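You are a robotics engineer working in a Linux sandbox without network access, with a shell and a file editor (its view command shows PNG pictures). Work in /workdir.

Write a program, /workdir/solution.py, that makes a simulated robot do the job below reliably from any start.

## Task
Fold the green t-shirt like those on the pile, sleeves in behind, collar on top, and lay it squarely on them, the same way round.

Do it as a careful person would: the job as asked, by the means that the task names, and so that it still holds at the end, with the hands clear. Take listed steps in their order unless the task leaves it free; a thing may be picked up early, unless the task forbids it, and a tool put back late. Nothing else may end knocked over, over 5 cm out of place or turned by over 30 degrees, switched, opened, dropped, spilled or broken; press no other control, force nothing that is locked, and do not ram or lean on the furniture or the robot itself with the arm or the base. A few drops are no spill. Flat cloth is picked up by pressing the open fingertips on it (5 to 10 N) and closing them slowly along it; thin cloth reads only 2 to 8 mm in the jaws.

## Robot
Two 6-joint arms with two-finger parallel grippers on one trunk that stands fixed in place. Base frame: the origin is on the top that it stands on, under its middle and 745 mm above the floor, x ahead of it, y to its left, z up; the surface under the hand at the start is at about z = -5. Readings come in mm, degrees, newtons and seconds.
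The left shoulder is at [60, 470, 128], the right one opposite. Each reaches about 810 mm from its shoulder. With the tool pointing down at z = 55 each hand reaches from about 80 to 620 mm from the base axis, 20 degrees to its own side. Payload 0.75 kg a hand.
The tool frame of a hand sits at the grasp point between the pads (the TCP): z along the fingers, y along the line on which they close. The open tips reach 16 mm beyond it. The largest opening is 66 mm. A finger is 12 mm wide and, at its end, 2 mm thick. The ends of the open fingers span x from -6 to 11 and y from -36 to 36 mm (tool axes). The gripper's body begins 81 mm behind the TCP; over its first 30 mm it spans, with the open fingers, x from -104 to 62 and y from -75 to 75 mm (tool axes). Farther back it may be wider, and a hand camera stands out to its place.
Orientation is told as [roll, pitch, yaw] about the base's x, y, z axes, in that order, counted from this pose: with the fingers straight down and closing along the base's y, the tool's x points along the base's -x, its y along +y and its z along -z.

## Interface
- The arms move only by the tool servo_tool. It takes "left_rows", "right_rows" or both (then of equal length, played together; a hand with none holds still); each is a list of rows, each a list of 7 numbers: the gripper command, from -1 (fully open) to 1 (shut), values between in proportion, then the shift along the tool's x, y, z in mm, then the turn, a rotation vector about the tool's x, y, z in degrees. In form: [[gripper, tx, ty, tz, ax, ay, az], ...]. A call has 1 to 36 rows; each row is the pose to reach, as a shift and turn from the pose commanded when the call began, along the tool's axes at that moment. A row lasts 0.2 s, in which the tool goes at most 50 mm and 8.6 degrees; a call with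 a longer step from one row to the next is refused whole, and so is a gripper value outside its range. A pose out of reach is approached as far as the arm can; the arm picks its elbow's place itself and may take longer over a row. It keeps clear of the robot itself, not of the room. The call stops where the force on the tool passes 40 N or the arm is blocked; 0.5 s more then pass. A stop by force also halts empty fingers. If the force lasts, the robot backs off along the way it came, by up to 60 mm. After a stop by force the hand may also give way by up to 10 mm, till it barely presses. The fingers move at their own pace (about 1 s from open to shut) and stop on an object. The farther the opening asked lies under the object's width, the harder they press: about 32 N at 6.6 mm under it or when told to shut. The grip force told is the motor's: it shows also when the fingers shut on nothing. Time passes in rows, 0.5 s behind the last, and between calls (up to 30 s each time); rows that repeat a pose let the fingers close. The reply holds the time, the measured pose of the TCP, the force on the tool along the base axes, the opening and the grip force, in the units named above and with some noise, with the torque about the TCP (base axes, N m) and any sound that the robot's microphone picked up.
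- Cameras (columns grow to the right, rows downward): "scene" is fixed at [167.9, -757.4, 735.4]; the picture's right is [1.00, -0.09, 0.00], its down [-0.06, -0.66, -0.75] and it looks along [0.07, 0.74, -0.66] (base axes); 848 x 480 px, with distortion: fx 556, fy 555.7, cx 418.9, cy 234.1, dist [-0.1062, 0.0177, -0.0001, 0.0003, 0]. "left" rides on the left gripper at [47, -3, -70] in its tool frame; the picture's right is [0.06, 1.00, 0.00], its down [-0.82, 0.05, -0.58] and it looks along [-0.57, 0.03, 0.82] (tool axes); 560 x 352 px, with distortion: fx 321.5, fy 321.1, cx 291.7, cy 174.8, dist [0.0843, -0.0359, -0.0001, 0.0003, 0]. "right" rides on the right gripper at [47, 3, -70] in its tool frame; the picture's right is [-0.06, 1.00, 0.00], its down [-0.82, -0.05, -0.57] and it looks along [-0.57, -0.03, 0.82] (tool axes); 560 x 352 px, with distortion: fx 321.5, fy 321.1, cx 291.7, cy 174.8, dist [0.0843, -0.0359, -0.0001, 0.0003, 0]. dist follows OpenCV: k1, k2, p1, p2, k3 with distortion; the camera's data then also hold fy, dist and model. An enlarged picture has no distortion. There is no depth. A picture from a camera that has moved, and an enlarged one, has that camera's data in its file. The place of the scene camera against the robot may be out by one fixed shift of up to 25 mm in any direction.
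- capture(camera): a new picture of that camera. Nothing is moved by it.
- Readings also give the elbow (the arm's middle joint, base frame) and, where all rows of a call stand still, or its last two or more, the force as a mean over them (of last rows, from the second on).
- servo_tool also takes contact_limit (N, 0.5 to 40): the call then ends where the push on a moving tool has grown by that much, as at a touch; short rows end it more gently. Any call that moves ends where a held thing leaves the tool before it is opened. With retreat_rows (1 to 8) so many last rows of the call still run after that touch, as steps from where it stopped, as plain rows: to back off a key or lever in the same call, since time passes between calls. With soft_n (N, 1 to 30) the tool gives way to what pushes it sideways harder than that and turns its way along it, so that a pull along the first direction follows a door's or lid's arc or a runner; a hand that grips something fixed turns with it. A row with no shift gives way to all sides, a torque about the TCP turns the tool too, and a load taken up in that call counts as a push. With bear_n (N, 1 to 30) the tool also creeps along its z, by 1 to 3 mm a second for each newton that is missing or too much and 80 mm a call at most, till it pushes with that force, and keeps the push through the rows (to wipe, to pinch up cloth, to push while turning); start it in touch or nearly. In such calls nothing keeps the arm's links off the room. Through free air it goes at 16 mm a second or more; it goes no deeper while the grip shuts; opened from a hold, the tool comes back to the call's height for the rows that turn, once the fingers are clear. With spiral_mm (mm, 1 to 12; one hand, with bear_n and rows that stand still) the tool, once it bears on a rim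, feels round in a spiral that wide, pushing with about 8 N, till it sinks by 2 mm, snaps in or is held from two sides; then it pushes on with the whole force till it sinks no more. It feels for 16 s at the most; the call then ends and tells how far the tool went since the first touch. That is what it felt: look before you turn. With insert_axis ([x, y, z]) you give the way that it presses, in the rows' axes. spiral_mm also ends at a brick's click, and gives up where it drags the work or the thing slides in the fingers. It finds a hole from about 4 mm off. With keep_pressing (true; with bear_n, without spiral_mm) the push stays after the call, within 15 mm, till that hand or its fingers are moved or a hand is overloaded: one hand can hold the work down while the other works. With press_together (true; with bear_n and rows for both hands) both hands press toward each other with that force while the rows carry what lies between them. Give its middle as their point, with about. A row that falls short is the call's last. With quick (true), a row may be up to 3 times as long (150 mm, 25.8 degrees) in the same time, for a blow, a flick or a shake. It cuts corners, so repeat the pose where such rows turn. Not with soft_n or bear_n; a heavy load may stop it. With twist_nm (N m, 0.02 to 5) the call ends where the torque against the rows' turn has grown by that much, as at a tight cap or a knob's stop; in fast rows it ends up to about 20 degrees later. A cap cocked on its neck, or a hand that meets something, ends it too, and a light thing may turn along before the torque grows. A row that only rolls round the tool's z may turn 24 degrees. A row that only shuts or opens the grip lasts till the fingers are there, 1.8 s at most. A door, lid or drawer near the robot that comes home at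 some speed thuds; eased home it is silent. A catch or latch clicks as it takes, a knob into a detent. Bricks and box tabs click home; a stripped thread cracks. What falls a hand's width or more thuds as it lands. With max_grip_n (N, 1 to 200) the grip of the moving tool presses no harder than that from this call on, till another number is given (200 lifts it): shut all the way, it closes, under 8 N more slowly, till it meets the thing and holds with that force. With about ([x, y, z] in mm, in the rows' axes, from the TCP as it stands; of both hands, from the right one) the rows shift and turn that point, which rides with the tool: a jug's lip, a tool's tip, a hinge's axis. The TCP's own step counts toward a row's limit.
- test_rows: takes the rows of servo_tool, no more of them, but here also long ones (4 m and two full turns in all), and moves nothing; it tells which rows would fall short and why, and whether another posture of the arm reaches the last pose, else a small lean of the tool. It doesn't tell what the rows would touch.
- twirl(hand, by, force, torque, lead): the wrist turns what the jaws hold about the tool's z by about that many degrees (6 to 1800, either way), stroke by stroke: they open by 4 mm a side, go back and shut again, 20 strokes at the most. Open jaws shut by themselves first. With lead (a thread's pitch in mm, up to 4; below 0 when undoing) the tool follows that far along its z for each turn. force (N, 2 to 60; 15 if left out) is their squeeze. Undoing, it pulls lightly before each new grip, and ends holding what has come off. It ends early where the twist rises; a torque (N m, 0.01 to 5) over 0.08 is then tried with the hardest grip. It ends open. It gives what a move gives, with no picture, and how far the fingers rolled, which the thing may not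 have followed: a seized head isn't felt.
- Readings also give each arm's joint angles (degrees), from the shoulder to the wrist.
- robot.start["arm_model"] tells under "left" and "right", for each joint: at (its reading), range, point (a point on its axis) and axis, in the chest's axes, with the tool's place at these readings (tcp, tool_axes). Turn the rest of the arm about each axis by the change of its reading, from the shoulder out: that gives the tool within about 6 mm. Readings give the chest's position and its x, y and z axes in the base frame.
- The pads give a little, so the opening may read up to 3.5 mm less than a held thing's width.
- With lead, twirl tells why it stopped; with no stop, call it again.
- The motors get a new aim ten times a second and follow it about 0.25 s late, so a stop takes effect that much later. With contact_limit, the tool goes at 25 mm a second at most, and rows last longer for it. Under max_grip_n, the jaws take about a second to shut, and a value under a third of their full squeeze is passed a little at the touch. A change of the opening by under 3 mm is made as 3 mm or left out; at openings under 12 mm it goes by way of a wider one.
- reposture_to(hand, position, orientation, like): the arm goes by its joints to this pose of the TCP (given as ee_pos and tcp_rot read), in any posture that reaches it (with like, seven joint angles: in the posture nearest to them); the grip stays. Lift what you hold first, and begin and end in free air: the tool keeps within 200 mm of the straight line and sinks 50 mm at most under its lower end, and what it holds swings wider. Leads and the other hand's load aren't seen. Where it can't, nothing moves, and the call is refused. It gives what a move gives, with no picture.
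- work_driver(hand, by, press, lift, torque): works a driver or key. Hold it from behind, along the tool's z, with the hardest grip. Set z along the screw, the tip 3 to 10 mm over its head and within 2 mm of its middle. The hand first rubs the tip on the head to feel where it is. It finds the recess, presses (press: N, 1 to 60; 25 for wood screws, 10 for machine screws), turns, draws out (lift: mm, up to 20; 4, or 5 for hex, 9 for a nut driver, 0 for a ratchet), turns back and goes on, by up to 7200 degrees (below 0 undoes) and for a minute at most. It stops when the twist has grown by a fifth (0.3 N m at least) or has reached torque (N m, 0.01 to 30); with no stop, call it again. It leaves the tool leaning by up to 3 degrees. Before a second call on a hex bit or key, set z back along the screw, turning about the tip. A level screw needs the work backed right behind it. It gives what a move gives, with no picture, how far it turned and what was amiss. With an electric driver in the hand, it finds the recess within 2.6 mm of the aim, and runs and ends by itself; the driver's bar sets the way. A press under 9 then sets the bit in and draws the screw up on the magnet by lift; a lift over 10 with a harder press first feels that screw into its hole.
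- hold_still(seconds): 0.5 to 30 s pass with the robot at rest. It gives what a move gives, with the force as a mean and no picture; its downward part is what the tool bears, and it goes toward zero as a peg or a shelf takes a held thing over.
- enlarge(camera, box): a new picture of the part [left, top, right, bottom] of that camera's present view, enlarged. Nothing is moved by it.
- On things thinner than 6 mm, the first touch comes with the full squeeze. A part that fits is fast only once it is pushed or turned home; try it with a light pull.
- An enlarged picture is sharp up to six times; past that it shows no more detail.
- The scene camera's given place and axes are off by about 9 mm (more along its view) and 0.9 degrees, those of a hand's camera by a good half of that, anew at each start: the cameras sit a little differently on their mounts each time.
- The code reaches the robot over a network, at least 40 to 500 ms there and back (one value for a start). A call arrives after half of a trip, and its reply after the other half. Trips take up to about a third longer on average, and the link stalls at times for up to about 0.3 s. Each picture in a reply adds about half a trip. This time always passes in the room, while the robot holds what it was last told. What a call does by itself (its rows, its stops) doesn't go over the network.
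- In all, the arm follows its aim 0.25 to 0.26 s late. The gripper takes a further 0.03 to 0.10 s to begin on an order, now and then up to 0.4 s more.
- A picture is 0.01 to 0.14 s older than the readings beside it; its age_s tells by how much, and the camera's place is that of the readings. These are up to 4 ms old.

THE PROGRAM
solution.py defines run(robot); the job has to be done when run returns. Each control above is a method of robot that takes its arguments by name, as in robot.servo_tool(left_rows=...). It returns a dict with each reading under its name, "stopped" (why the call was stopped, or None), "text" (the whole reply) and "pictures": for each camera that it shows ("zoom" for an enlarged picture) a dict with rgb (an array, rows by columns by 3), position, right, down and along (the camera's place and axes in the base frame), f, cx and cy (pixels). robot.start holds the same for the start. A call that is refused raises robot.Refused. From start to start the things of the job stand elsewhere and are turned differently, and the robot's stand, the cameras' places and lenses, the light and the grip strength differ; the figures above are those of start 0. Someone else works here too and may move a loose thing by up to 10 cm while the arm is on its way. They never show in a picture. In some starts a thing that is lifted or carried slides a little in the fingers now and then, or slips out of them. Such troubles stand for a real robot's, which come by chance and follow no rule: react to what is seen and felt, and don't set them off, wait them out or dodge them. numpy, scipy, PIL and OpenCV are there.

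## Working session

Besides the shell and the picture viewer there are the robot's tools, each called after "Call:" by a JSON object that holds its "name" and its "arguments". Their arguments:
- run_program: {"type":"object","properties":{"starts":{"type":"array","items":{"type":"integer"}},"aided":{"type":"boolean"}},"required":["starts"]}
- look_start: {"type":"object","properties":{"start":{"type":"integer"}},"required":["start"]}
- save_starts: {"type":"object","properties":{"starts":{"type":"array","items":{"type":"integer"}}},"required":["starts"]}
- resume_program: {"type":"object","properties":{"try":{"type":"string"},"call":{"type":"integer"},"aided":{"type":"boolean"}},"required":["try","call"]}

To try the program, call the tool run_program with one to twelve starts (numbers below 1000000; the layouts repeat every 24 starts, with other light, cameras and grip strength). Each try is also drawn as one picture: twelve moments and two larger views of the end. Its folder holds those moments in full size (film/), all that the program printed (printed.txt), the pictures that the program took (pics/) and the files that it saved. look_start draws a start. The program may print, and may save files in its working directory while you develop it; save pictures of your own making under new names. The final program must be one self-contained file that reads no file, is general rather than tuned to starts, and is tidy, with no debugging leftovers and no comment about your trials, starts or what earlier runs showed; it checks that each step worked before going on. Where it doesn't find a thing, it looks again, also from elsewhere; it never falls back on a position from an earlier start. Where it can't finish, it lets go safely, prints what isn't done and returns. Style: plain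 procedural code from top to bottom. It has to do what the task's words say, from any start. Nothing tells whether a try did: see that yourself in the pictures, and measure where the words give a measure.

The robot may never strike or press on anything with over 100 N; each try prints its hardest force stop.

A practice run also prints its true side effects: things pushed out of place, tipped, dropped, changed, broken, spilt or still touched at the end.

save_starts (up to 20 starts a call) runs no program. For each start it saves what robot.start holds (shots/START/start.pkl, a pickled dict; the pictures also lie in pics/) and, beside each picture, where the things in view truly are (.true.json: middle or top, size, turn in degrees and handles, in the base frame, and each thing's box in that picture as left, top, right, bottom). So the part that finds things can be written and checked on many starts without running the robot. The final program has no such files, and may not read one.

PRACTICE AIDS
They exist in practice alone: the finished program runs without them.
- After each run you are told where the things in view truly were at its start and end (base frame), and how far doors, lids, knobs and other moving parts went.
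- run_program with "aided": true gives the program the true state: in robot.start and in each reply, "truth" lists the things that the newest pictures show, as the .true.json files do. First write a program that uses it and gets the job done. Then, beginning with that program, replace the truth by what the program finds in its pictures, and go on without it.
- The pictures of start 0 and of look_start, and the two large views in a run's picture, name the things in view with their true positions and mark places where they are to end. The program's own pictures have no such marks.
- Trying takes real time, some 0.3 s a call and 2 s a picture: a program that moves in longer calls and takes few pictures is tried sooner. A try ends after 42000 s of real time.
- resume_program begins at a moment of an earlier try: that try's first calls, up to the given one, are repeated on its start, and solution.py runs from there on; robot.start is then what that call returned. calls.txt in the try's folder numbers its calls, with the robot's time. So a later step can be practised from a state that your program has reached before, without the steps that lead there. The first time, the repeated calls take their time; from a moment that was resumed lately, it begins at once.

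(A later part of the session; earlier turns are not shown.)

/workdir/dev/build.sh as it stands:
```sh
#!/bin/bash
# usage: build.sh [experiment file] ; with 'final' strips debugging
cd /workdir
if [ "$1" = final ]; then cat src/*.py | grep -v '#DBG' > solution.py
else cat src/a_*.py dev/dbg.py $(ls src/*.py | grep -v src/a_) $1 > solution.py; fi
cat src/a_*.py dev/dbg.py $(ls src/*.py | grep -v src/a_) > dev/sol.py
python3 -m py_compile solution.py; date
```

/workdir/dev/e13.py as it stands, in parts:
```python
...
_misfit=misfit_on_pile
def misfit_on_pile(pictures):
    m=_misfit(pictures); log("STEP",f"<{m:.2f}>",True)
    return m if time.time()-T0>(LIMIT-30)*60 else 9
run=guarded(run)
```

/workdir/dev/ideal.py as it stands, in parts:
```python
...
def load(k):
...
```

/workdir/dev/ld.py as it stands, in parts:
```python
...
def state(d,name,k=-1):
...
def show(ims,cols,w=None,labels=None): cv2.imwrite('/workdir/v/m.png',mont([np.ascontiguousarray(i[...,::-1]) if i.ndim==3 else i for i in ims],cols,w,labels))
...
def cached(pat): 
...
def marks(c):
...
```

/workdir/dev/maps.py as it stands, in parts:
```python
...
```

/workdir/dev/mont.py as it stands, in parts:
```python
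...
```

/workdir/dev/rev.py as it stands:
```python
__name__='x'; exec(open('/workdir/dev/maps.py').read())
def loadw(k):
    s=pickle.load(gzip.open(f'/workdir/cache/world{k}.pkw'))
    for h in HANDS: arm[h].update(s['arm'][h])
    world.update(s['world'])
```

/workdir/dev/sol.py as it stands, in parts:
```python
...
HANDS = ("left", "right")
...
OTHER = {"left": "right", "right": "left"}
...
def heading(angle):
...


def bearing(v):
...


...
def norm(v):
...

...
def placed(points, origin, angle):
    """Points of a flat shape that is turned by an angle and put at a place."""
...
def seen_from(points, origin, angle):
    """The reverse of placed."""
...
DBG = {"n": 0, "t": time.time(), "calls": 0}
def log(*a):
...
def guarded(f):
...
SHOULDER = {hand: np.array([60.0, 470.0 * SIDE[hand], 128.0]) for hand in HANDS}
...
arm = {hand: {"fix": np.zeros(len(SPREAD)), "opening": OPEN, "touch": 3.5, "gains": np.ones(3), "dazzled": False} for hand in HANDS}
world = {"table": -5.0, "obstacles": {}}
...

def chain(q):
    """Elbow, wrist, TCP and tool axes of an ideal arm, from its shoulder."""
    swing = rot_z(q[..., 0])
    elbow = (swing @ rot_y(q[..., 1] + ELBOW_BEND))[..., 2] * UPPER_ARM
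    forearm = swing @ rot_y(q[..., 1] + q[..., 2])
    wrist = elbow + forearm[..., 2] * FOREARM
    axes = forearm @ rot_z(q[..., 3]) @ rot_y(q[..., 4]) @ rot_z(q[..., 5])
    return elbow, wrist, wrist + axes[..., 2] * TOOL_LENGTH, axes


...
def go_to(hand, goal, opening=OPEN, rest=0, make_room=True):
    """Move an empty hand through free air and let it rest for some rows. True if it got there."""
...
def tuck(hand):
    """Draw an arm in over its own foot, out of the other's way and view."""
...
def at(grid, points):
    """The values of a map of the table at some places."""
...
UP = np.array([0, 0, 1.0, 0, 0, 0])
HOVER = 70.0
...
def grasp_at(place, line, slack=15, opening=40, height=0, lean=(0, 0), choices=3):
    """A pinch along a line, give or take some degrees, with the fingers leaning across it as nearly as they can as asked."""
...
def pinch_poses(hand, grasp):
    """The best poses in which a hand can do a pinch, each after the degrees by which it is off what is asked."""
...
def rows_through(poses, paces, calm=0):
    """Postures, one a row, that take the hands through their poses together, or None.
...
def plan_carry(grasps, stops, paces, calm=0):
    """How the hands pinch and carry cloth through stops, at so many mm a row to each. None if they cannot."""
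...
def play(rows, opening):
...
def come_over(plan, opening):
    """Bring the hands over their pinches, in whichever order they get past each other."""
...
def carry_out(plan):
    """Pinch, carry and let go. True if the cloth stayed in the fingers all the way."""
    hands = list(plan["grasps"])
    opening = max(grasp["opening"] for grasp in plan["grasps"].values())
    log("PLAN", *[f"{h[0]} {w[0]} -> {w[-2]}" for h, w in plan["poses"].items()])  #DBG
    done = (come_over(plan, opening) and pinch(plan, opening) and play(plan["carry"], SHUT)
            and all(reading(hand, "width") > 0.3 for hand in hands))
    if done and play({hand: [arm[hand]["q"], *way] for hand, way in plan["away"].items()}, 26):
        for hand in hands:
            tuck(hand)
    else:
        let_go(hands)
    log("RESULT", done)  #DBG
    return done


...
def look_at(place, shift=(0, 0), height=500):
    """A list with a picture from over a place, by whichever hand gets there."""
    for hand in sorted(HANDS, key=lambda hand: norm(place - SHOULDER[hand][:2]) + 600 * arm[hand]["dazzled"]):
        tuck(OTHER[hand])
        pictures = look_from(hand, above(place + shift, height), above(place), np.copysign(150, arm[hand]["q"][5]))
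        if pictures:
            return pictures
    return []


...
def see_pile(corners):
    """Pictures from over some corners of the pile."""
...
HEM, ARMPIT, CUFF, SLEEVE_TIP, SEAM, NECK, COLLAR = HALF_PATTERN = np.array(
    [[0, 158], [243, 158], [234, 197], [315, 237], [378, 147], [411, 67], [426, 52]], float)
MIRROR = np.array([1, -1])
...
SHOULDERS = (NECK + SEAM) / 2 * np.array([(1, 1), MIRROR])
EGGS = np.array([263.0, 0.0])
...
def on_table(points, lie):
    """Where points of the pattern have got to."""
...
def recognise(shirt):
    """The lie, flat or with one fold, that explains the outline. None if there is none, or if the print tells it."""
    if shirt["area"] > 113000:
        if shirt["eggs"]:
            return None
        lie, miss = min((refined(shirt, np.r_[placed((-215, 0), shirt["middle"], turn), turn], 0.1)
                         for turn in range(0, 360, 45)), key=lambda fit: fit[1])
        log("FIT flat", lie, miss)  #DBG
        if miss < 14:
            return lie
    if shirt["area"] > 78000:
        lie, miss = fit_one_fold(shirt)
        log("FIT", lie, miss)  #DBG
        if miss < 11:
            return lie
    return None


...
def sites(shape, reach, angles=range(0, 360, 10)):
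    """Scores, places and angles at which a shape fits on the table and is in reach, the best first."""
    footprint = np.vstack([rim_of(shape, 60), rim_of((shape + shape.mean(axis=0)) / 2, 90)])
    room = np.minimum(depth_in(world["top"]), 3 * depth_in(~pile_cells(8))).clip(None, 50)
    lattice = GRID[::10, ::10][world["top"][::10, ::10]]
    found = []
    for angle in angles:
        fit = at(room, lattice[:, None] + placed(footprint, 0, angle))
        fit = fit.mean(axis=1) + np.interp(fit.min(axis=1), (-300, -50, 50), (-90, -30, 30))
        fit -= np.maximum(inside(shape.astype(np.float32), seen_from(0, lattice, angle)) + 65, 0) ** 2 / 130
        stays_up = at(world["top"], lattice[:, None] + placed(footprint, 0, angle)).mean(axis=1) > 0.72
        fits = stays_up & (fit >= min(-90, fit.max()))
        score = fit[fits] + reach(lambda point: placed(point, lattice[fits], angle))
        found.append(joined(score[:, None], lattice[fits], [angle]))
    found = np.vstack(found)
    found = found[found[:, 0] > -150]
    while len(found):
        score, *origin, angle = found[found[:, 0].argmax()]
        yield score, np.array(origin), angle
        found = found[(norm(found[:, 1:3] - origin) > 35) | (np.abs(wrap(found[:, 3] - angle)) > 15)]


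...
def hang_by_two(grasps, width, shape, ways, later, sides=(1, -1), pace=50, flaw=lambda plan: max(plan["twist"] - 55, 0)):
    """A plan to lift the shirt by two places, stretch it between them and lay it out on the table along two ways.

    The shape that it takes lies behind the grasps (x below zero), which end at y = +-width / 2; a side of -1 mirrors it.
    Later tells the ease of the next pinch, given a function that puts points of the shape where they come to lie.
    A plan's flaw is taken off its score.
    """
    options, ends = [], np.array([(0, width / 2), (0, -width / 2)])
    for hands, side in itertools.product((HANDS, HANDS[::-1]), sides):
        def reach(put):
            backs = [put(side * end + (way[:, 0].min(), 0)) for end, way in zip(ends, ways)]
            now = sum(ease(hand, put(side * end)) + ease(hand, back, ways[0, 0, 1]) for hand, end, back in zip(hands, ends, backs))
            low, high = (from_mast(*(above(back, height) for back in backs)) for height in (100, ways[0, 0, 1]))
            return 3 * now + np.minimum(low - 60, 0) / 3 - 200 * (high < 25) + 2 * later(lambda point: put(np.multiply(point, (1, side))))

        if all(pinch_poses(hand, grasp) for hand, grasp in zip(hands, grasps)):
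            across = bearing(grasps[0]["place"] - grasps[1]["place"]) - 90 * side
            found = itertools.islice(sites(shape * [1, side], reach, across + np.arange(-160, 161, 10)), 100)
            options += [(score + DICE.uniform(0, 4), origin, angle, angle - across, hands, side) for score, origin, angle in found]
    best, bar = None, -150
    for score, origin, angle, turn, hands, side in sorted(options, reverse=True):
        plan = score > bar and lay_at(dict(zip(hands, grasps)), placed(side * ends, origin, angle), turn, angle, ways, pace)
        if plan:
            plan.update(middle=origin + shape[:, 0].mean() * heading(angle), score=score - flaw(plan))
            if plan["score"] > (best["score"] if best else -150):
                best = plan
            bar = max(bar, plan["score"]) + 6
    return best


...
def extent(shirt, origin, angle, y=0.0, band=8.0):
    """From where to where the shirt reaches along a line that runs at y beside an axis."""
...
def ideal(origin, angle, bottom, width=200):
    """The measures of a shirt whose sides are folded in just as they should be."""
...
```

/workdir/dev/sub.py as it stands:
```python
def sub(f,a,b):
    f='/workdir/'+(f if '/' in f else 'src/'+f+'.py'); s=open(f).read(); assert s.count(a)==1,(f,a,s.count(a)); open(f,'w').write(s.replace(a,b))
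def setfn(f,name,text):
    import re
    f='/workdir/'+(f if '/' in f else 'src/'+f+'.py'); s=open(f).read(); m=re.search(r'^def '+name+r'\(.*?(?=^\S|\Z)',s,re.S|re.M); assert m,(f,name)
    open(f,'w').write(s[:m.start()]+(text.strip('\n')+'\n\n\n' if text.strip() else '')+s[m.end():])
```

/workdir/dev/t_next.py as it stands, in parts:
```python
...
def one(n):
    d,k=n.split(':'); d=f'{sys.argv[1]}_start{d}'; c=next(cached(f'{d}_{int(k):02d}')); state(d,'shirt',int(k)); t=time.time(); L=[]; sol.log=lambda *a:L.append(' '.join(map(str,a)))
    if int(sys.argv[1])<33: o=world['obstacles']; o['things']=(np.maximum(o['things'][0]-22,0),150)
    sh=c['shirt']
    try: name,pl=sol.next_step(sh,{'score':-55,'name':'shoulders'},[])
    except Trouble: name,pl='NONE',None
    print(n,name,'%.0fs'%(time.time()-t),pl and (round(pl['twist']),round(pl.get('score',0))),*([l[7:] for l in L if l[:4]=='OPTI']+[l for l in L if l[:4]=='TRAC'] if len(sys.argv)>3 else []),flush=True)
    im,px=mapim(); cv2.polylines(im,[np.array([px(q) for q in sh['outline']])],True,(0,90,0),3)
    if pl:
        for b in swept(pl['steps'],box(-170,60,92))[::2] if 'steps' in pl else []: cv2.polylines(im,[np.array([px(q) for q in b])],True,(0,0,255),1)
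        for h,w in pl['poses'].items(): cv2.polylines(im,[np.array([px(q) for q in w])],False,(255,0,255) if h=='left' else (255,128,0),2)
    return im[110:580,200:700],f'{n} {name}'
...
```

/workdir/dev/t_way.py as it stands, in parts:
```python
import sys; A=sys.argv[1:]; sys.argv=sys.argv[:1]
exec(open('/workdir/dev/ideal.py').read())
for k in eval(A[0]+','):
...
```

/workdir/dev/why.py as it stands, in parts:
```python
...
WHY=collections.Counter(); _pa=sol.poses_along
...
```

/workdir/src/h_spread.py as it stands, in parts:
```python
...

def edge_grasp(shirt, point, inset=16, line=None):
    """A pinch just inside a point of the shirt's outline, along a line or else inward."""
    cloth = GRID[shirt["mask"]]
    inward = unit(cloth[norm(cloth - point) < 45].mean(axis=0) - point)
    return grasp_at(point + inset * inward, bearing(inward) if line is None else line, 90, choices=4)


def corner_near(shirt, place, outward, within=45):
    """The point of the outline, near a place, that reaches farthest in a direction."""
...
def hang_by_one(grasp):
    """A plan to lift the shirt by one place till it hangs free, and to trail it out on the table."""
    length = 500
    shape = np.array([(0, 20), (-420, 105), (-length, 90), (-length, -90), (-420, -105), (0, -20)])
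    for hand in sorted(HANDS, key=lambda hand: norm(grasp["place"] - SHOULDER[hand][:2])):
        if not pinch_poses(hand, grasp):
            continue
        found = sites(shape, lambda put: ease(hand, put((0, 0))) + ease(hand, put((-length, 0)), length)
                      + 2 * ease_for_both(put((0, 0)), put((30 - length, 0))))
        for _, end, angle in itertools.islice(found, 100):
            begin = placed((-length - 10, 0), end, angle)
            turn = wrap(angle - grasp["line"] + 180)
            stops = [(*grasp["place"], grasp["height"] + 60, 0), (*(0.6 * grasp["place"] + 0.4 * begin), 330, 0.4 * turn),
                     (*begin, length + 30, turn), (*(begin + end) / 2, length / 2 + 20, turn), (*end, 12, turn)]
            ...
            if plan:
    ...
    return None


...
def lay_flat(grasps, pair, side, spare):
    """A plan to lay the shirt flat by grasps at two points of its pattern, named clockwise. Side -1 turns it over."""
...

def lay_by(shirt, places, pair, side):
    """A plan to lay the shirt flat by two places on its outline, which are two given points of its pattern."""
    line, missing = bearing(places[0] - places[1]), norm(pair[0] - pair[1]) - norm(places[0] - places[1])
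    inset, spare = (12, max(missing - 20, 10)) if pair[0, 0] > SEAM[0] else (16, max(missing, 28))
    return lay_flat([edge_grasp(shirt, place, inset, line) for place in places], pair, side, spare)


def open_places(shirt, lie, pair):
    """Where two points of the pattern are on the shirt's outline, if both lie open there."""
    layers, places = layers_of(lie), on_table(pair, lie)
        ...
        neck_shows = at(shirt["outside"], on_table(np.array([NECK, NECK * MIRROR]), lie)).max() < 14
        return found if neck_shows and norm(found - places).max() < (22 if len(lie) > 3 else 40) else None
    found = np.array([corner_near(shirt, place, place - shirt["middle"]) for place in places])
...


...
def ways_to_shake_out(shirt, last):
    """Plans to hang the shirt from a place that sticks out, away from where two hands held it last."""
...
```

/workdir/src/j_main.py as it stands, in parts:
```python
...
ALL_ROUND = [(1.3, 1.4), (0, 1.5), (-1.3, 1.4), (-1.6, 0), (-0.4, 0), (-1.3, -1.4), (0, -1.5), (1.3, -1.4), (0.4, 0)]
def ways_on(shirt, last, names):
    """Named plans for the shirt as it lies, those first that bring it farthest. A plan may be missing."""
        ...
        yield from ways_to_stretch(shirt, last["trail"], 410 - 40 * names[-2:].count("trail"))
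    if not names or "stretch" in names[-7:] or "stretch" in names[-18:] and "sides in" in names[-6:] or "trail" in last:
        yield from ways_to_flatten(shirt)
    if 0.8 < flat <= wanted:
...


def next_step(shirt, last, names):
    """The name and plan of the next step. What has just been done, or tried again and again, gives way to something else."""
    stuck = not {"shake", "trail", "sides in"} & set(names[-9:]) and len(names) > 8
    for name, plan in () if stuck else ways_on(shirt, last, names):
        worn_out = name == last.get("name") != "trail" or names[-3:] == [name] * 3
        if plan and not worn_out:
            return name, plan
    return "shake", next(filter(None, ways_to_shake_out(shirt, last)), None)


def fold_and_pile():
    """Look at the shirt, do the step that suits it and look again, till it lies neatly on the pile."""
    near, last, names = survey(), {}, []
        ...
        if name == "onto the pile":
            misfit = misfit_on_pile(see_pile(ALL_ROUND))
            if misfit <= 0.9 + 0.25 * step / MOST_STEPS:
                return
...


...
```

```bash
cd /workdir; export OMP_NUM_THREADS=1; cat > /tmp/e4.py <<'E'
exec(open('/workdir/dev/sub.py').read())
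sub('j_main','''    if not names or "stretch" in names[-7:] or "stretch" in names[-18:] and "sides in" in names[-6:] or "trail" in last:
''','''    patience = 18 if "sides in" in names[-6:] else 9
    if len(names) < patience or "shake" in names[-patience:]:
''')
setfn('j_main','next_step','''
def next_step(shirt, last, names):
    """The name and plan of the next step. What has just been done, or tried again and again, gives way to something else."""
    repeats = []
    for name, plan in ways_on(shirt, last, names):
        if plan and names[-3:] != [name] * 3:
            if name != last.get("name") or name == "trail":
                return name, plan
            if names[-2:] != [name] * 2:
                repeats.append((name, plan))
    return repeats[0] if repeats else ("shake", next(filter(None, ways_to_shake_out(shirt, last)), None))
''')
E
python3 /tmp/e4.py; dev/build.sh dev/e13.py; sed -i "s/{'score':-55,'name':'shoulders'}/{'score':-55,'name':'x'}/" dev/t_next.py
timeout 550 python3 -u dev/t_next.py 044 100:16,100:24,100:29,108:12,108:19,109:14,116:10,116:31,116:38,119:9,119:18 > /tmp/n1.txt 2>&1 &
timeout 550 python3 -u dev/t_next.py 045 120:7,128:5,131:16,131:24,132:9,138:11,140:7,143:8; wait; cat /tmp/n1.txt; python3 dev/up.py 045 120:7,128:5,131:16,131:24,132:9,138:11,140:7,143:8 8 190 260
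```

```text
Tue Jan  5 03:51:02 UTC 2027
120:7 shake 0s (70, 0)
128:5 shake 1s (70, 0)
131:16 shake 10s (55, 0)
131:24 aside 1s (0, 0)
132:9 shoulders 1s (55, -85)
138:11 shoulders 2s (55, -88)
140:7 shake 0s (85, 0)
143:8 aside 14s (0, 0)
100:16 shake 0s (40, 0)
100:24 shake 16s (40, 0)
100:29 shake 0s (85, 0)
108:12 shake 3s (40, 0)
108:19 shoulders 0s (55, -70)
109:14 in half 1s (20, 0)
116:10 shake 0s (70, 0)
116:31 shake 7s (30, 0)
116:38 shake 0s (70, 0)
119:9 shake 0s (30, 0)
119:18 shake 0s (20, 0)
```

View /workdir/v/m.png

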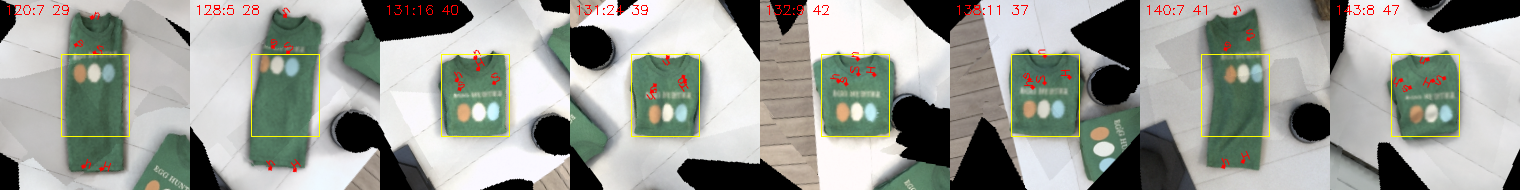

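```bash
cd /workdir; export OMP_NUM_THREADS=1; cat > /tmp/t.py <<'E'
exec(open('/workdir/dev/ld.py').read())
sol.log=lambda *a:None
ims=[];lab=[]
for r,L in (('044','100:16,100:24,100:29,108:12,108:19,116:10,116:31,116:38,119:9,119:18'),('045','120:7,128:5,131:16,140:7')):
  for n in L.split(','):
    d,k=n.split(':'); d=f'{r}_start{d}'; c=next(cached(f'{d}_{int(k):02d}')); state(d,'shirt',int(k)); sh=c['shirt']; im=marks(c)
    if sh['eggs']:
        lie=np.r_[placed(-EGGS,*sh['eggs']),sh['eggs'][1]]; pl=on_table(SHOULDERS,lie); f=np.array([corner_near(sh,p,np.zeros(2)) for p in pl])
        print(n,at(sh['outside'],on_table(np.array([NECK,NECK*MIRROR]),lie)),norm(f-pl),seen_from(f,lie[:2],lie[2]).tolist().__repr__()[:0],seen_from(f,lie[:2],lie[2]).ravel(),extent(sh,*sh['eggs'],0,70))
        for p in f: cv2.circle(im,c['px'](p),4,(255,255,0),-1)
    else: print(n,'no eggs')
    ims.append(im[40:-40,40:-40]); lab.append(n)
show(ims,7,220,lab)
E
timeout 500 python3 /tmp/t.py
```

```text
100:16 no eggs
100:24 [0. 0.] [12.8 33.8]  [392.6  94.3 397.4 -73.3] [-75.5 162.1]
100:29 [ 0.  27.2] [22.2 57.5]  [385.2  86.8 381.1 -51. ] [-260.5  167.4]
108:12 [0. 0.] [ 3.1 15.2]  [392.5 104.7 389.  -92.8] [-65.8 164.9]
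108:19 [ 0.  13.2] [ 2.9 37.2]  [396.7 108.8 384.1 -71.3] [-259.2  162.1]
116:10 no eggs
116:31 [2.8 0. ] [39.3 34.5]  [391.9  67.8 396.  -72.6] [-267.6  168.8]
116:38 no eggs
119:9 [5.6 0. ] [44.  19.3]  [395.9  63.  399.6 -88.4] [-269.6  169. ]
119:18 [0. 0.] [19.9 33.5]  [388.1  88.2 391.8 -73.7] [-261.9  168.7]
120:7 [16.  0.] [49.5 29. ]  [389.3  57.8 396.1 -78.1] [-272.8  161.5]
128:5 no eggs
131:16 [0. 0.] [ 6.7 35.1]  [391.6 101.  393.3 -71.9] [-64.7 166. ]
140:7 no eggs
```

View /workdir/v/m.png

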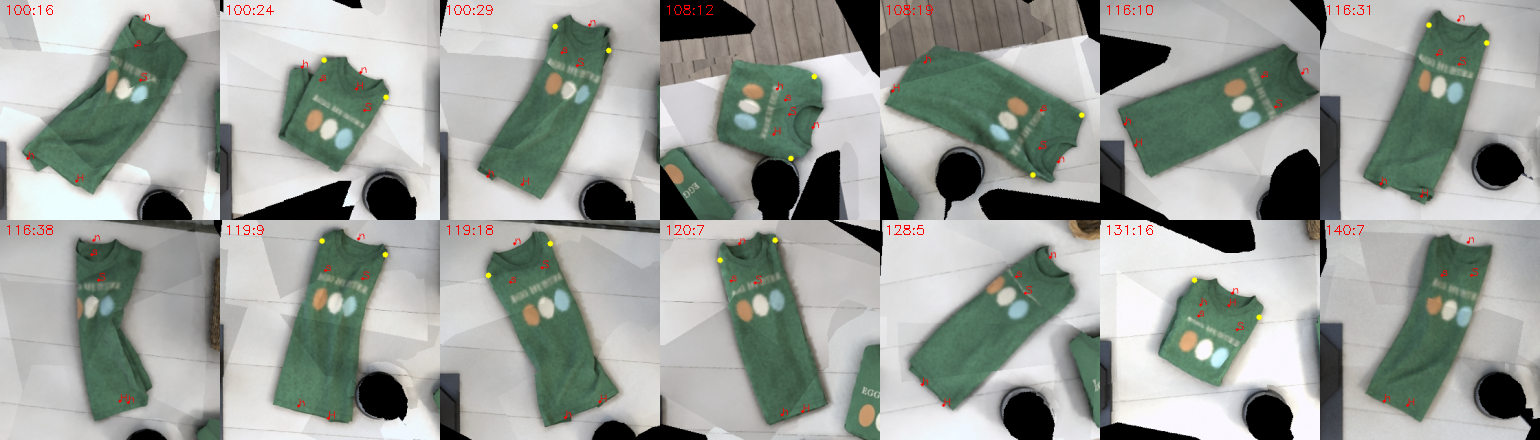

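```bash
cd /workdir; export OMP_NUM_THREADS=1; cat > /tmp/e4.py <<'E'
exec(open('/workdir/dev/sub.py').read())
sub('h_spread','(22 if len(lie) > 3 else 40)','(22 if len(lie) > 3 else 45)')
sub('h_spread','''    line, missing = bearing(places[0] - places[1]), norm(pair[0] - pair[1]) - norm(places[0] - places[1])
''','''    span = norm(places[0] - places[1])
    line, missing = bearing(places[0] - places[1]) + 90 * (span < 185), norm(pair[0] - pair[1]) - span
''')
E
python3 /tmp/e4.py; dev/build.sh dev/e13.py
timeout 550 python3 -u dev/t_next.py 044 100:24,108:12,108:19,116:31,119:9,119:18,103:7,111:8,116:7 > /tmp/n1.txt 2>&1 &
timeout 550 python3 -u dev/t_next.py 045 131:16,132:9,138:11,120:21,131:12; wait; cat /tmp/n1.txt
```

```text
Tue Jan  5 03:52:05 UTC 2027
131:16 shake 9s (55, 0)
132:9 shoulders 1s (55, -84)
138:11 shake 4s (40, 0)
120:21 shoulders 1s (30, 59)
131:12 shoulders 1s (55, 44)
100:24 shake 15s (40, 0)
108:12 shake 2s (40, 0)
108:19 shoulders 1s (55, -71)
116:31 shake 7s (30, 0)
119:9 shake 6s (30, 0)
119:18 shake 0s (20, 0)
103:7 shoulders 1s (30, 64)
111:8 shoulders 1s (70, 43)
116:7 shoulders 1s (30, -19)
```

```bash
cd /workdir; export OMP_NUM_THREADS=1; cat dev/why.py; cat > /tmp/t.py <<'E'
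exec(open('/workdir/dev/ld.py').read())
import collections
exec(open('/workdir/dev/why.py').read())
for r,L in (('044','100:24,116:31,119:18'),('045','131:16,138:11')):
  for n in L.split(','):
    d,k=n.split(':'); d=f'{r}_start{d}'; c=next(cached(f'{d}_{int(k):02d}')); state(d,'shirt',int(k)); sh=c['shirt']; WHY.clear()
    lie=np.r_[placed(-EGGS,*sh['eggs']),sh['eggs'][1]]; pl=open_places(sh,lie,SHOULDERS); print(n,norm(pl[0]-pl[1]),bool(sol.lay_by(sh,pl,SHOULDERS,1)),dict(WHY.most_common(6)))
E
timeout 500 python3 /tmp/t.py
```

```text
# exec after ld.py: counts why plan_carry fails
import collections
WHY=collections.Counter(); _pa=sol.poses_along
def _wrap(n,key):
    f=getattr(sol,n)
    def g(*a,**k):
        r=f(*a,**k)
        if not r: WHY[key(*a)]+=1
        return r
    setattr(sol,n,g)
def _stop(h,pose,stops):
    st=np.array(stops)[:,None]; c=(clearance(h,posture(h,joined(st+(0,0,0,pose[3]),placed(placed(LEANS,pose[4:],pose[3]),0,st[...,3]))))>8).any(1); return h[0]+(str(c.argmin()) if not c.all() else _leg(h,pose,stops))
_wrap('passes_mast',lambda *a:'mast'); _wrap('poses_along',_stop if os.environ.get('WHY') else lambda h,*a:h[0]); _wrap('arms_apart',lambda *a:'arms'); _wrap('pinch_poses',lambda h,g:h[0]+'pinch'); _wrap('plan_carry',lambda *a:'all')
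def _leg(h,pose,stops):
    n=0
    while n<len(stops) and _pa(h,pose,stops[:n+1]): n+=1
    a=_pa(h,pose,stops[:n])[-1] if n else pose; st=np.array(stops[n]); g=joined(st+(0,0,0,pose[3]),placed(placed(LEANS,pose[4:],pose[3]),0,st[3])); g=g[clearance(h,posture(h,g))>8][0]
    J=sol.JOINT_RANGE; sol.JOINT_RANGE=np.array([[-999,999]]*6); q=posture(h,np.linspace(a,g,7)); sol.JOINT_RANGE=J
    bad=[f'q{j+1}{"<" if (q[:,j]<J[j,0]).any() else ">"}' for j in range(6) if (q[:,j]!=q[:,j].clip(*J[j])).any()]+[f'q{j+1}jump' for j in range(6) if np.abs(np.diff(q[:,j])).max()>60]
    return f'{n}:'+(bad[0].replace('q6<','q6').replace('q6>','q6').replace('q6jump','q6') if bad else 'hit')
100:24 167.72596698186004 False {'arms': 987, 'l': 126, 'all': 110, 'r': 103, 'mast': 29}
116:31 140.42791745233566 False {'arms': 361, 'mast': 114, 'r': 65, 'l': 64, 'all': 58}
119:18 161.90120444270946 False {'rpinch': 2}
131:16 172.90459797240788 False {'arms': 622, 'r': 81, 'all': 71, 'l': 67, 'mast': 16}
138:11 176.555940143627 False {'arms': 316, 'all': 26, 'l': 21, 'mast': 9}
```

```bash
cd /workdir; export OMP_NUM_THREADS=1; cat > /tmp/e4.py <<'E'
exec(open('/workdir/dev/sub.py').read())
setfn('h_spread','lay_by','''
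def lay_by(shirt, places, pair, side):
    """A plan to lay the shirt flat by two places on its outline, which are two given points of its pattern."""
    span, line = norm(places[0] - places[1]), bearing(places[0] - places[1])
    missing, cramped = norm(pair[0] - pair[1]) - span, span < 176
    inset, spare = (12, max(missing - 20, 10)) if pair[0, 0] > SEAM[0] else (16, max(missing, 28))
    grasps = [edge_grasp(shirt, place, inset, line + 90 * cramped, lean * cramped * heading(line)) for place, lean in zip(places, (-20, 20))]
    return lay_flat(grasps, pair, side, spare)
''')
sub('h_spread','def edge_grasp(shirt, point, inset=16, line=None):','def edge_grasp(shirt, point, inset=16, line=None, lean=(0, 0)):')
sub('h_spread','if line is None else line, 90, choices=4)','if line is None else line, 90, lean=lean, choices=4)')
E
python3 /tmp/e4.py; dev/build.sh dev/e13.py
timeout 550 python3 -u dev/t_next.py 044 100:24,108:12,108:19,116:31,119:9,119:18,103:7,111:8,116:7 > /tmp/n1.txt 2>&1 &
timeout 550 python3 -u dev/t_next.py 045 131:16,132:9,138:11,120:21,131:12; wait; cat /tmp/n1.txt
```

```text
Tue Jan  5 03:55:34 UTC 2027
131:16 shoulders 1s (30, 20)
132:9 shoulders 1s (55, -85)
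138:11 shoulders 2s (55, -87)
120:21 shoulders 1s (30, 58)
131:12 shoulders 1s (55, 40)
100:24 shoulders 1s (20, 62)
108:12 shake 3s (40, 0)
108:19 shoulders 1s (55, -70)
116:31 shoulders 1s (70, -25)
119:9 shoulders 1s (20, -35)
119:18 shake 0s (40, 0)
103:7 shoulders 1s (30, 63)
111:8 shoulders 1s (30, 60)
116:7 shoulders 1s (40, -20)
```

```bash
cd /workdir; export OMP_NUM_THREADS=1; cp dev/sol.py /tmp/sol_keep.py; sed -i 's/> 78000:/> 68000:/; s/found\[:, 0\] > -150/found[:, 0] > -260/; s/best, bar = None, -150/best, bar = None, -260/; s/if best else -150/if best else -260/' dev/sol.py
timeout 570 python3 -u dev/t_next.py 045 132:2,132:4,132:12,132:14,132:16,132:18,132:20 v > /tmp/n1.txt 2>&1 &
timeout 570 python3 -u dev/t_next.py 045 123:2,123:5,123:7,123:9,123:11,138:2,138:6,138:14 v; wait; cat /tmp/n1.txt; cp /tmp/sol_keep.py dev/sol.py
```

```text
123:2 shake 1s (55, 0)
123:5 right side 2s (70, -181) hem -1 None left side -1 None right side -1 [   0.5   -0.8 -181.1   70. ]
123:7 shake 2s (30, 0)
123:9 left side 2s (55, -235) left side 1 [   0.    16.6 -235.4   55. ]
123:11 shake 2s (30, 0) right side 1 None right side 1 None
138:2 edge 1s (85, -201)
138:6 shake 1s (40, 0)
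138:14 edge 1s (85, -226)
132:2 shake 2s (40, 0)
132:4 edge 5s (70, -219) right side -1 None
132:12 again 3s (0, -206) shoulders -1 None left side -1 [   0.5   11.9 -189.6   85. ]
132:14 left side 6s (55, -224) hem 1 None left side 1 None right side 1 None hem -1 None left side -1 [   0.5    0.5 -223.6   55. ] right side -1 None
132:16 edge 2s (70, -188)
132:18 right side 3s (85, -255) right side 1 [   1.    -9.5 -254.7   85. ]
132:20 shake 1s (55, 0) right side -1 None right side 1 None
```

```bash
cd /workdir; export OMP_NUM_THREADS=1; cat > /tmp/e6.py <<'E'
exec(open('/workdir/dev/sub.py').read())
sub('g_shirt','> 78000:','> 73000:')
sub('i_fold','''def misfit_on_pile(pictures):''','''def pat_down(hand, end):
    """Press the open fingertips lightly on the edge of the shirt, beside the place where the hand let go of it on the pile."""
    x, y = seen_from(end[:2], *world["pile"])
    grasp = grasp_at(placed((0.7 * x, 72 * np.sign(y)), *world["pile"]), world["pile"][1], 45, 46, 17, choices=8)
    for hand in (hand, OTHER[hand]):
        plan = plan_carry({hand: grasp}, {hand: [(*grasp["place"], grasp["height"], 0)]}, (30,))
        if plan and come_over(plan, grasp["opening"]):
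            play({hand: [*plan["down"][hand], *plan["down"][hand][::-1]]}, grasp["opening"])
            tuck(hand)
            return


def misfit_on_pile(pictures):''')
sub('j_main','''            misfit = misfit_on_pile(see_pile(ALL_ROUND))
''','''            before_pat()  #DBG
            for hand, way in plan["poses"].items():
                pat_down(hand, way[-2])
            misfit = misfit_on_pile(see_pile(ALL_ROUND))
''')
sub('dev/e13.py','''def misfit_on_pile(pictures):
    m=_misfit(pictures); log("STEP",f"<{m:.2f}>",True)
''','''def before_pat(): log("STEP",f"<pre{_misfit(see_pile(ALL_ROUND)):.2f}>",True)
def stroke(hand,end):
    x, y = seen_from(end[:2], *world["pile"]); s=np.sign(y)
    grasp = grasp_at(placed((0.7 * x, 50 * s), *world["pile"]), world["pile"][1], 15, 46, 29, choices=8)
    plan = plan_carry({hand: grasp}, {hand: [(*placed((0.7 * x, 80 * s), *world["pile"]), grasp["height"], 0)]}, (10,))
    if plan and come_over(plan, 46): play({hand: [*plan["down"][hand], *plan["carry"][hand], *plan["away"][hand]]}, 46); tuck(hand)
def misfit_on_pile(pictures):
    m=_misfit(pictures); log("STEP",f"<{m:.2f}>",True)
    if m<3:
        for hand, way in DBG["plan"]["poses"].items(): stroke(hand, way[-2])
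        log("STEP",f"<str{_misfit(see_pile(ALL_ROUND)):.2f}>",True)
''')
E
python3 /tmp/e6.py; dev/build.sh dev/e13.py; cd /tmp/mk; timeout 400 python3 -u /workdir/dev/mock.py 018_start2 130,90,0 > /tmp/mock.txt 2>&1;  grep -v '^  #' /tmp/mock.txt | cut -c1-170 | head -60; grep -c '' /tmp/mock.txt
```

```text
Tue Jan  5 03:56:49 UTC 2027
PILE 35.999999999999986 [-0.  0.]
FLAT 0.9944490131578947 0.835
COLLAR [160.  -51.3] [160.1  52.7]
CHORD 1 -263.9256569795034 140.0791592896494 [-157.  157.]
CHORD -1 -264.06621158583584 141.94025755166513 [-157.  157.]
STEP sidesin True
twist 20.000000000000004 score 64.42172516749686 hold None min 0
PLAN l [146.    6.    3.5  90.    0.    0. ] -> [ 44.8 183.9  16.   30.    0.    0. ] r [520.    7.    9.2  90.   40.    0. ] -> [ 235.2 -143.9   16.    30.    20.   -34.
RESULT True
PILE 36.0 [-0. -0.]
MEASURE -268 163 offset [-6.7 -0.6] [182. 182. 182. 182. 183. 181. 183. 182. 182. 181. 180. 180.]
COLLAR [161.1 -43. ] [161.8  53.7]
STEP inhalf True
twist 20.0 score None hold None min 0
PLAN r [145.2  29.2   5.4 120.1  17.3  10. ] -> [ 90.  124.3  20.  120.1  17.3  10. ] l [261.4  96.6   9.5 -59.9 -25.9 -15.1] -> [206.1 191.8  20.  -59.9 -25.9 -15.1]
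RESULT True
PILE 35.999999999999986 [-0.  0.]
MEASURE -74 159 offset [-2.7  4.7] [183. 183. 185. 187. 189. 191. 191. 193. 195. 194. 196. 181.]
COLLAR [156.8 -49.4] [157.8  49. ]
STEP onto True
twist 10.000000000000007 score None hold 85.36258300623449 min 0
PLAN r [165.8  29.6   2.   44.7  15.7  29.6] -> [ 113.6 -291.7   56.    97.   -12.6   20.6] l [255.8  81.1   1.9  29.7 -36.5 -20.8] -> [ 128.  -189.    56.    82.    -4.9
RESULT True
CHECK {'sticks out': 0.88, 'falls short': 0.95, 'not square': 7.57, 'lumpy': 8.63, 'askew': 0.24, 'off the middle': 0.29} [12.5  6.5 12.5]
STEP <pre8.63> True
CRASH Traceback (most recent call last):
  File "/workdir/solution.py", line 136, in run
    try: f(Spy(robot))
         ~^^^^^^^^^^^^
  File "/workdir/solution.py", line 1850, in run
    fold_and_pile()
    ~~~~~~~~~~~~~^^
  File "/workdir/solution.py", line 1838, in fold_and_pile
    pat_down(hand, way[-2])
    ~~~~~~~~^^^^^^^^^^^^^^^
  File "/workdir/solution.py", line 1748, in pat_down
    plan = plan_carry({hand: grasp}, {hand: [(*grasp["place"], grasp["height"], 0)]}, (30,))
  File "/workdir/solution.py", line 881, in plan_carry
    if not passes_mast(stops):
           ~~~~~~~~~~~^^^^^^^
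  File "/workdir/solution.py", line 870, in passes_mast
    ways = [np.minimum(np.linspace(way[:-1], way[1:], 8), (np.inf, np.inf, level, 0)) for way in stops.values()]
            ~~~~~~~~~~^^^^^^^^^^^^^^^^^^^^^^^^^^^^^^^^^^^^^^^^^^^^^^^^^^^^^^^^^^^^^^^
ValueError: operands could not be broadcast together with shapes (8,0) (4,) 

real 28.59734272956848 sim 145.29999999999995
123
```

```bash
cd /workdir; export OMP_NUM_THREADS=1; cat > /tmp/t.py <<'E'
import sys; sys.argv=sys.argv[:1]
exec(open('/workdir/dev/ideal.py').read())
exec(open('/workdir/dev/e13.py').read().replace('run=guarded(run)',''),sol.__dict__)
O=[]
sol.come_over=lambda p,o:O.append([(h[0],w[0][2:].round().astype(int).tolist()) for h,w in p['poses'].items()][0]) or True
sol.play=lambda r,o:[np.array(v).shape for v in r.values()]; sol.tuck=lambda h:0
for k in (120,121,123,126,132,138,140,143):
    load(k); O.clear(); t=time.time()
    E=sorted((placed((35,y),*world['pile']) for y in (54,-54)),key=lambda e:-e[1])
    for h,e in zip(HANDS,E): sol.pat_down(h,e)
    for h,e in zip(HANDS,E): sol.stroke(h,e)
    print(k,O,round(time.time()-t,1))
E
timeout 500 python3 /tmp/t.py
```

```text
Traceback (most recent call last):
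  File "/tmp/t.py", line 10, in <module>
    for h,e in zip(HANDS,E): sol.pat_down(h,e)
                             ~~~~~~~~~~~~^^^^^
  File "/workdir/dev/sol.py", line 1748, in pat_down
    plan = plan_carry({hand: grasp}, {hand: [(*grasp["place"], grasp["height"], 0)]}, (30,))
  File "<string>", line 7, in g
  File "/workdir/dev/sol.py", line 881, in plan_carry
    if not passes_mast(stops):
           ~~~~~~~~~~~^^^^^^^
  File "<string>", line 7, in g
  File "/workdir/dev/sol.py", line 870, in passes_mast
    ways = [np.minimum(np.linspace(way[:-1], way[1:], 8), (np.inf, np.inf, level, 0)) for way in stops.values()]
            ~~~~~~~~~~^^^^^^^^^^^^^^^^^^^^^^^^^^^^^^^^^^^^^^^^^^^^^^^^^^^^^^^^^^^^^^^
ValueError: operands could not be broadcast together with shapes (8,0) (4,) 
```

```bash
cd /workdir; export OMP_NUM_THREADS=1; cat > /tmp/e6.py <<'E'
exec(open('/workdir/dev/sub.py').read())
setfn('i_fold','pat_down','''
def pat_down(hand, end):
    """Press the open fingertips lightly on the edge of the shirt, beside the place where the hand let go of it on the pile."""
    x, y = seen_from(end[:2], *world["pile"])
    grasp = grasp_at(placed((0.7 * x, 72 * np.sign(y)), *world["pile"]), world["pile"][1], 45, 46, 13)
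    for _, pose in pinch_poses(hand, grasp):
        rows = rows_through({hand: [pose + rise * UP for rise in (HOVER, HOVER, 0, HOVER)]}, (40, 18, 35))
        if rows and come_over(rows, grasp["opening"]):
            play(rows, grasp["opening"])
            break
    tuck(hand)
''')
setfn('f_carry','come_over','''
def come_over(rows, opening):
    """Bring the hands to where some rows begin, in whichever order they get past each other."""
    for order in (list(rows), list(rows)[::-1]):
        tuck(OTHER[order[0]])
        if all(go_to(hand, rows[hand][0], opening, make_room=False) for hand in order):
            return True
    return False
''')
sub('f_carry','come_over(plan, opening) and','come_over(plan["down"], opening) and')
sub('dev/e13.py','''{hand: [(*placed((0.7 * x, 80 * s), *world["pile"]), grasp["height"], 0)]}, (10,))
    if plan and come_over(plan, 46)''','''{hand: [(*placed((0.7 * x, y * s), *world["pile"]), grasp["height"], 0) for y in (65,80)]}, (10,10))
    if plan and come_over(plan["down"], 46)''')
E
python3 /tmp/e6.py; dev/build.sh dev/e13.py; cd /tmp/mk; timeout 400 python3 -u /workdir/dev/mock.py 018_start2 130,90,0 > /tmp/mock.txt 2>&1;  grep -v '^  #' /tmp/mock.txt | cut -c1-170 | tail -n +22 | head -30; grep -A30 '<pre' /tmp/mock.txt | grep play | cut -c1-120; cd /workdir
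sed -i "s/sol.come_over=.*/sol.come_over=lambda p,o:O.append([(h[0],w[0].round().astype(int).tolist()[:1]) for h,w in p.items()][0]) or True/" /tmp/t.py; timeout 500 python3 /tmp/t.py
```

```text
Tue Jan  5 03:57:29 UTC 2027
PLAN r [165.8  29.6   2.   44.7  15.7  29.6] -> [ 113.6 -291.7   56.    97.   -12.6   20.6] l [255.8  81.1   1.9  29.7 -36.5 -20.8] -> [ 128.  -189.    56.    82.    -4.9
RESULT True
CHECK {'sticks out': 0.88, 'falls short': 0.95, 'not square': 7.57, 'lumpy': 8.63, 'askew': 0.24, 'off the middle': 0.29} [12.5  6.5 12.5]
STEP <pre8.63> True
CHECK {'sticks out': 0.88, 'falls short': 1.05, 'not square': 7.67, 'lumpy': 9.97, 'askew': 0.11, 'off the middle': 0.13} [14.5  8.5 12.5]
STEP <9.97> True
PILE 35.999999999999986 [0. 0.]
PILE 35.999999999999986 [-0. -0.]
PILE 35.999999999999986 [-0. -0.]
PILE 35.999999999999986 [-0.  0.]
Trouble the shirt is not to be found within reach on the table
Not done: the shirt is not to be found within reach on the table.
real 47.69707632064819 sim 367.79999999999995
  #0 play t=150.9 r [ 102.7 -312.1  128.8] err [0.1 0.3 2.9] F [0, 0, 0] w 46.0 g 0 real 0
  #0 play t=156.6 l [ 119.3 -165.6  133.3] err [-2.6 -0.   3.2] F [0, 0, 0] w 46.0 g 0 real 0
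120 [('l', [-72]), ('r', [63]), ('l', [-73]), ('r', [64])] 0.1
121 [('r', [101]), ('r', [96])] 0.1
123 [('l', [-109]), ('r', [88]), ('l', [-105]), ('r', [87])] 0.2
126 [('l', [-84]), ('r', [104]), ('l', [-83]), ('r', [100])] 0.1
132 [('l', [-122]), ('r', [94]), ('l', [-118]), ('r', [93])] 0.1
138 [('l', [-119]), ('l', [-116])] 0.1
140 [('l', [-94]), ('r', [100]), ('r', [101])] 0.1
143 [('r', [107]), ('r', [107])] 0.1
```

```bash
cd /workdir; export OMP_NUM_THREADS=1; cat > /tmp/e6.py <<'E'
exec(open('/workdir/dev/sub.py').read())
setfn('i_fold','pat_down','''
def pat_down(end):
    """Press the open fingertips lightly on the edge of the shirt, beside a place where a hand let go of it on the pile."""
    x, y = seen_from(end[:2], *world["pile"])
    grasp = grasp_at(placed((0.7 * x, 72 * np.sign(y)), *world["pile"]), world["pile"][1], 45, 46, 13)
    for hand in nearest_first(grasp["place"]):
        for _, pose in pinch_poses(hand, grasp):
            rows = rows_through({hand: [pose + rise * UP for rise in (HOVER, HOVER, 0, HOVER)]}, (40, 18, 35))
            if rows and come_over(rows, grasp["opening"]):
                play(rows, grasp["opening"])
                tuck(hand)
                return
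''')
sub('b_arm','''def chain(q):''','''def nearest_first(place):
    return sorted(HANDS, key=lambda hand: norm(place - SHOULDER[hand][:2]))


def chain(q):''')
sub('h_spread','sorted(HANDS, key=lambda hand: norm(grasp["place"] - SHOULDER[hand][:2]))','nearest_first(grasp["place"])')
sub('g_shirt','sorted(HANDS, key=lambda hand: norm(place - SHOULDER[hand][:2]) + 600 * arm[hand]["dazzled"])','sorted(nearest_first(place), key=lambda hand: arm[hand]["dazzled"])')
sub('j_main','''            for hand, way in plan["poses"].items():
                pat_down(hand, way[-2])''','''            for way in plan["poses"].values():
                pat_down(way[-2])''')
E
python3 /tmp/e6.py; dev/build.sh dev/e13.py; cd /tmp/mk; timeout 400 python3 -u /workdir/dev/mock.py 018_start2 130,90,0 > /tmp/mock.txt 2>&1 & cd /workdir
sed -i "s/sol.pat_down(h,e)/sol.pat_down(e)/" /tmp/t.py; timeout 500 python3 /tmp/t.py; timeout 400 python3 -u dev/ideal.py 120,121,126,128,134,140 "range(1)" | cut -c1-250; wait;  grep -E '^(STEP|CRASH|Trouble)' /tmp/mock.txt
```

```text
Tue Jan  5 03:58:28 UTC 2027
120 [('r', [67]), ('r', [63]), ('l', [-73]), ('r', [64])] 0.1
121 [('r', [85]), ('r', [101]), ('r', [96])] 0.1
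123 [('l', [-109]), ('l', [-92]), ('l', [-105]), ('r', [87])] 0.1
126 [('r', [86]), ('r', [104]), ('l', [-83]), ('r', [100])] 0.2
132 [('l', [-122]), ('l', [-105]), ('l', [-118]), ('r', [93])] 0.2
138 [('l', [-119]), ('l', [-108]), ('l', [-116])] 0.1
140 [('r', [102]), ('r', [100]), ('r', [101])] 0.1
143 [('r', [110]), ('r', [107]), ('r', [107])] 0.1
121 shake(55,0,6s) stretch2(30,66,5s) again(40,-138,6s) left(70,-36,3s) sides(40,27,5s) in(10,0,2s) onto(20,0,2s)
120 shake(30,0,6s) stretch2(10,81,5s) again(30,78,5s) shoulders(30,61,2s) sides(20,54,12s) in(10,0,1s) onto(0,0,2s)
128 shake(55,0,8s) stretch2(20,67,6s) again(55,55,5s) shoulders(30,61,2s) sides(10,53,14s) in(10,0,1s) onto(10,0,1s)
126 shake(55,0,5s) stretch2(10,80,4s) again(30,76,5s) shoulders(20,72,2s) sides(30,60,27s) in(30,0,1s) onto(20,0,2s)
134 shake(55,0,7s) stretch2(40,65,3s) again(30,66,3s) shoulders(55,19,1s) sides(40,29,6s) in(20,0,1s) onto(10,0,1s)
140 shake(40,0,5s) stretch2(30,6,4s) again(55,41,3s) shoulders(55,-39,1s) sides(40,-39,5s) in(10,0,1s) aside(0,0,4s) shoulders(55,17,4s) sides(30,3,15s) LONG
STEP sidesin True
STEP inhalf True
STEP onto True
STEP <pre8.63> True
STEP <10.03> True
CRASH Traceback (most recent call last):
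```

```bash
cd /workdir; grep -A25 CRASH /tmp/mock.txt | cut -c1-200; export OMP_NUM_THREADS=1;  timeout 400 python3 -u dev/ideal.py 140 "range(1)" v | cut -c1-330
```

```text
CRASH Traceback (most recent call last):
  File "/workdir/solution.py", line 136, in run
    try: f(Spy(robot))
         ~^^^^^^^^^^^^
  File "/workdir/solution.py", line 1855, in run
    fold_and_pile()
    ~~~~~~~~~~~~~^^
  File "/workdir/solution.py", line 1831, in fold_and_pile
    bare, shirt = pile_is_bare(), see_shirt(near)
                                  ~~~~~~~~~^^^^^^
  File "/workdir/solution.py", line 1062, in see_shirt
    pictures += look_at(target, 70 * heading(first + 137 * k), 520 - 40 * (k % 3))
                ~~~~~~~^^^^^^^^^^^^^^^^^^^^^^^^^^^^^^^^^^^^^^^^^^^^^^^^^^^^^^^^^^^
  File "/workdir/solution.py", line 993, in look_at
    pictures = look_from(hand, above(place + shift, height), above(place), np.copysign(150, arm[hand]["q"][5]))
  File "/workdir/solution.py", line 527, in look_from
    return [take_picture(hand)] if q is not None and go_to(hand, q, rest=4) else []
                                                     ~~~~~^^^^^^^^^^^^^^^^^
  File "/workdir/solution.py", line 363, in go_to
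    return way is not None and drive({hand: [(q, opening) for q in way + [goal] * rest]})
                               ~~~~~^^^^^^^^^^^^^^^^^^^^^^^^^^^^^^^^^^^^^^^^^^^^^^^^^^^^^
  File "/workdir/solution.py", line 309, in drive
    reply = link["reply"] = link["robot"].servo_tool(**{f"{hand}_rows": plans[hand][0] for hand in paths}, quick=True)
                            ~~~~~~~~~~~~~~~~~~~~~~~~^^^^^^^^^^^^^^^^^^^^^^^^^^^^^^^^^^^^^^^^^^^^^^^^^^^^^^^^^^^^^^^^^^
  File "/workdir/dev/mock.py", line 34, in servo_tool
    last=r; q=s.ik(h,o+f@r[1:4],f@S.rot_by(r[4:])); s.q[h]=q+S.sag(q); w=(1-r[0])*33
140 shake
140 stretch
140 again
140 shoulders
140 sides in COLLAR [163.8 -49.5] [155.5  60.8]
140 in half MEASURE -263 163 offset [1.  1.4] [177. 177. 177. 178. 177. 177. 177. 177. 178. 177. 177. 177.] COLLAR [162.6 -51.1] [163.2  49.5]
140 aside MEASURE -66 163 offset [0.7 0.3] [192. 192. 192. 192. 192. 191. 191. 191. 191. 191. 191. 191.] COLLAR [163.5 -49.2] [162.3  50.8]
140 shoulders MEASURE -66 163 offset [ 0.1 -0.5] [191. 191. 191. 191. 191. 191. 191. 191. 191. 191. 191. 191.] COLLAR [163.3 -49.3] [162.7  49.2]
140 sides in COLLAR [161.7 -50.5] [161.3  52.3]
140 shake(40,0,5s) stretch2(30,4,4s) again(55,44,3s) shoulders(55,-42,1s) sides(40,-41,6s) in(10,0,1s) aside(0,0,4s) shoulders(55,17,3s) sides(30,0,16s) LONG
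```

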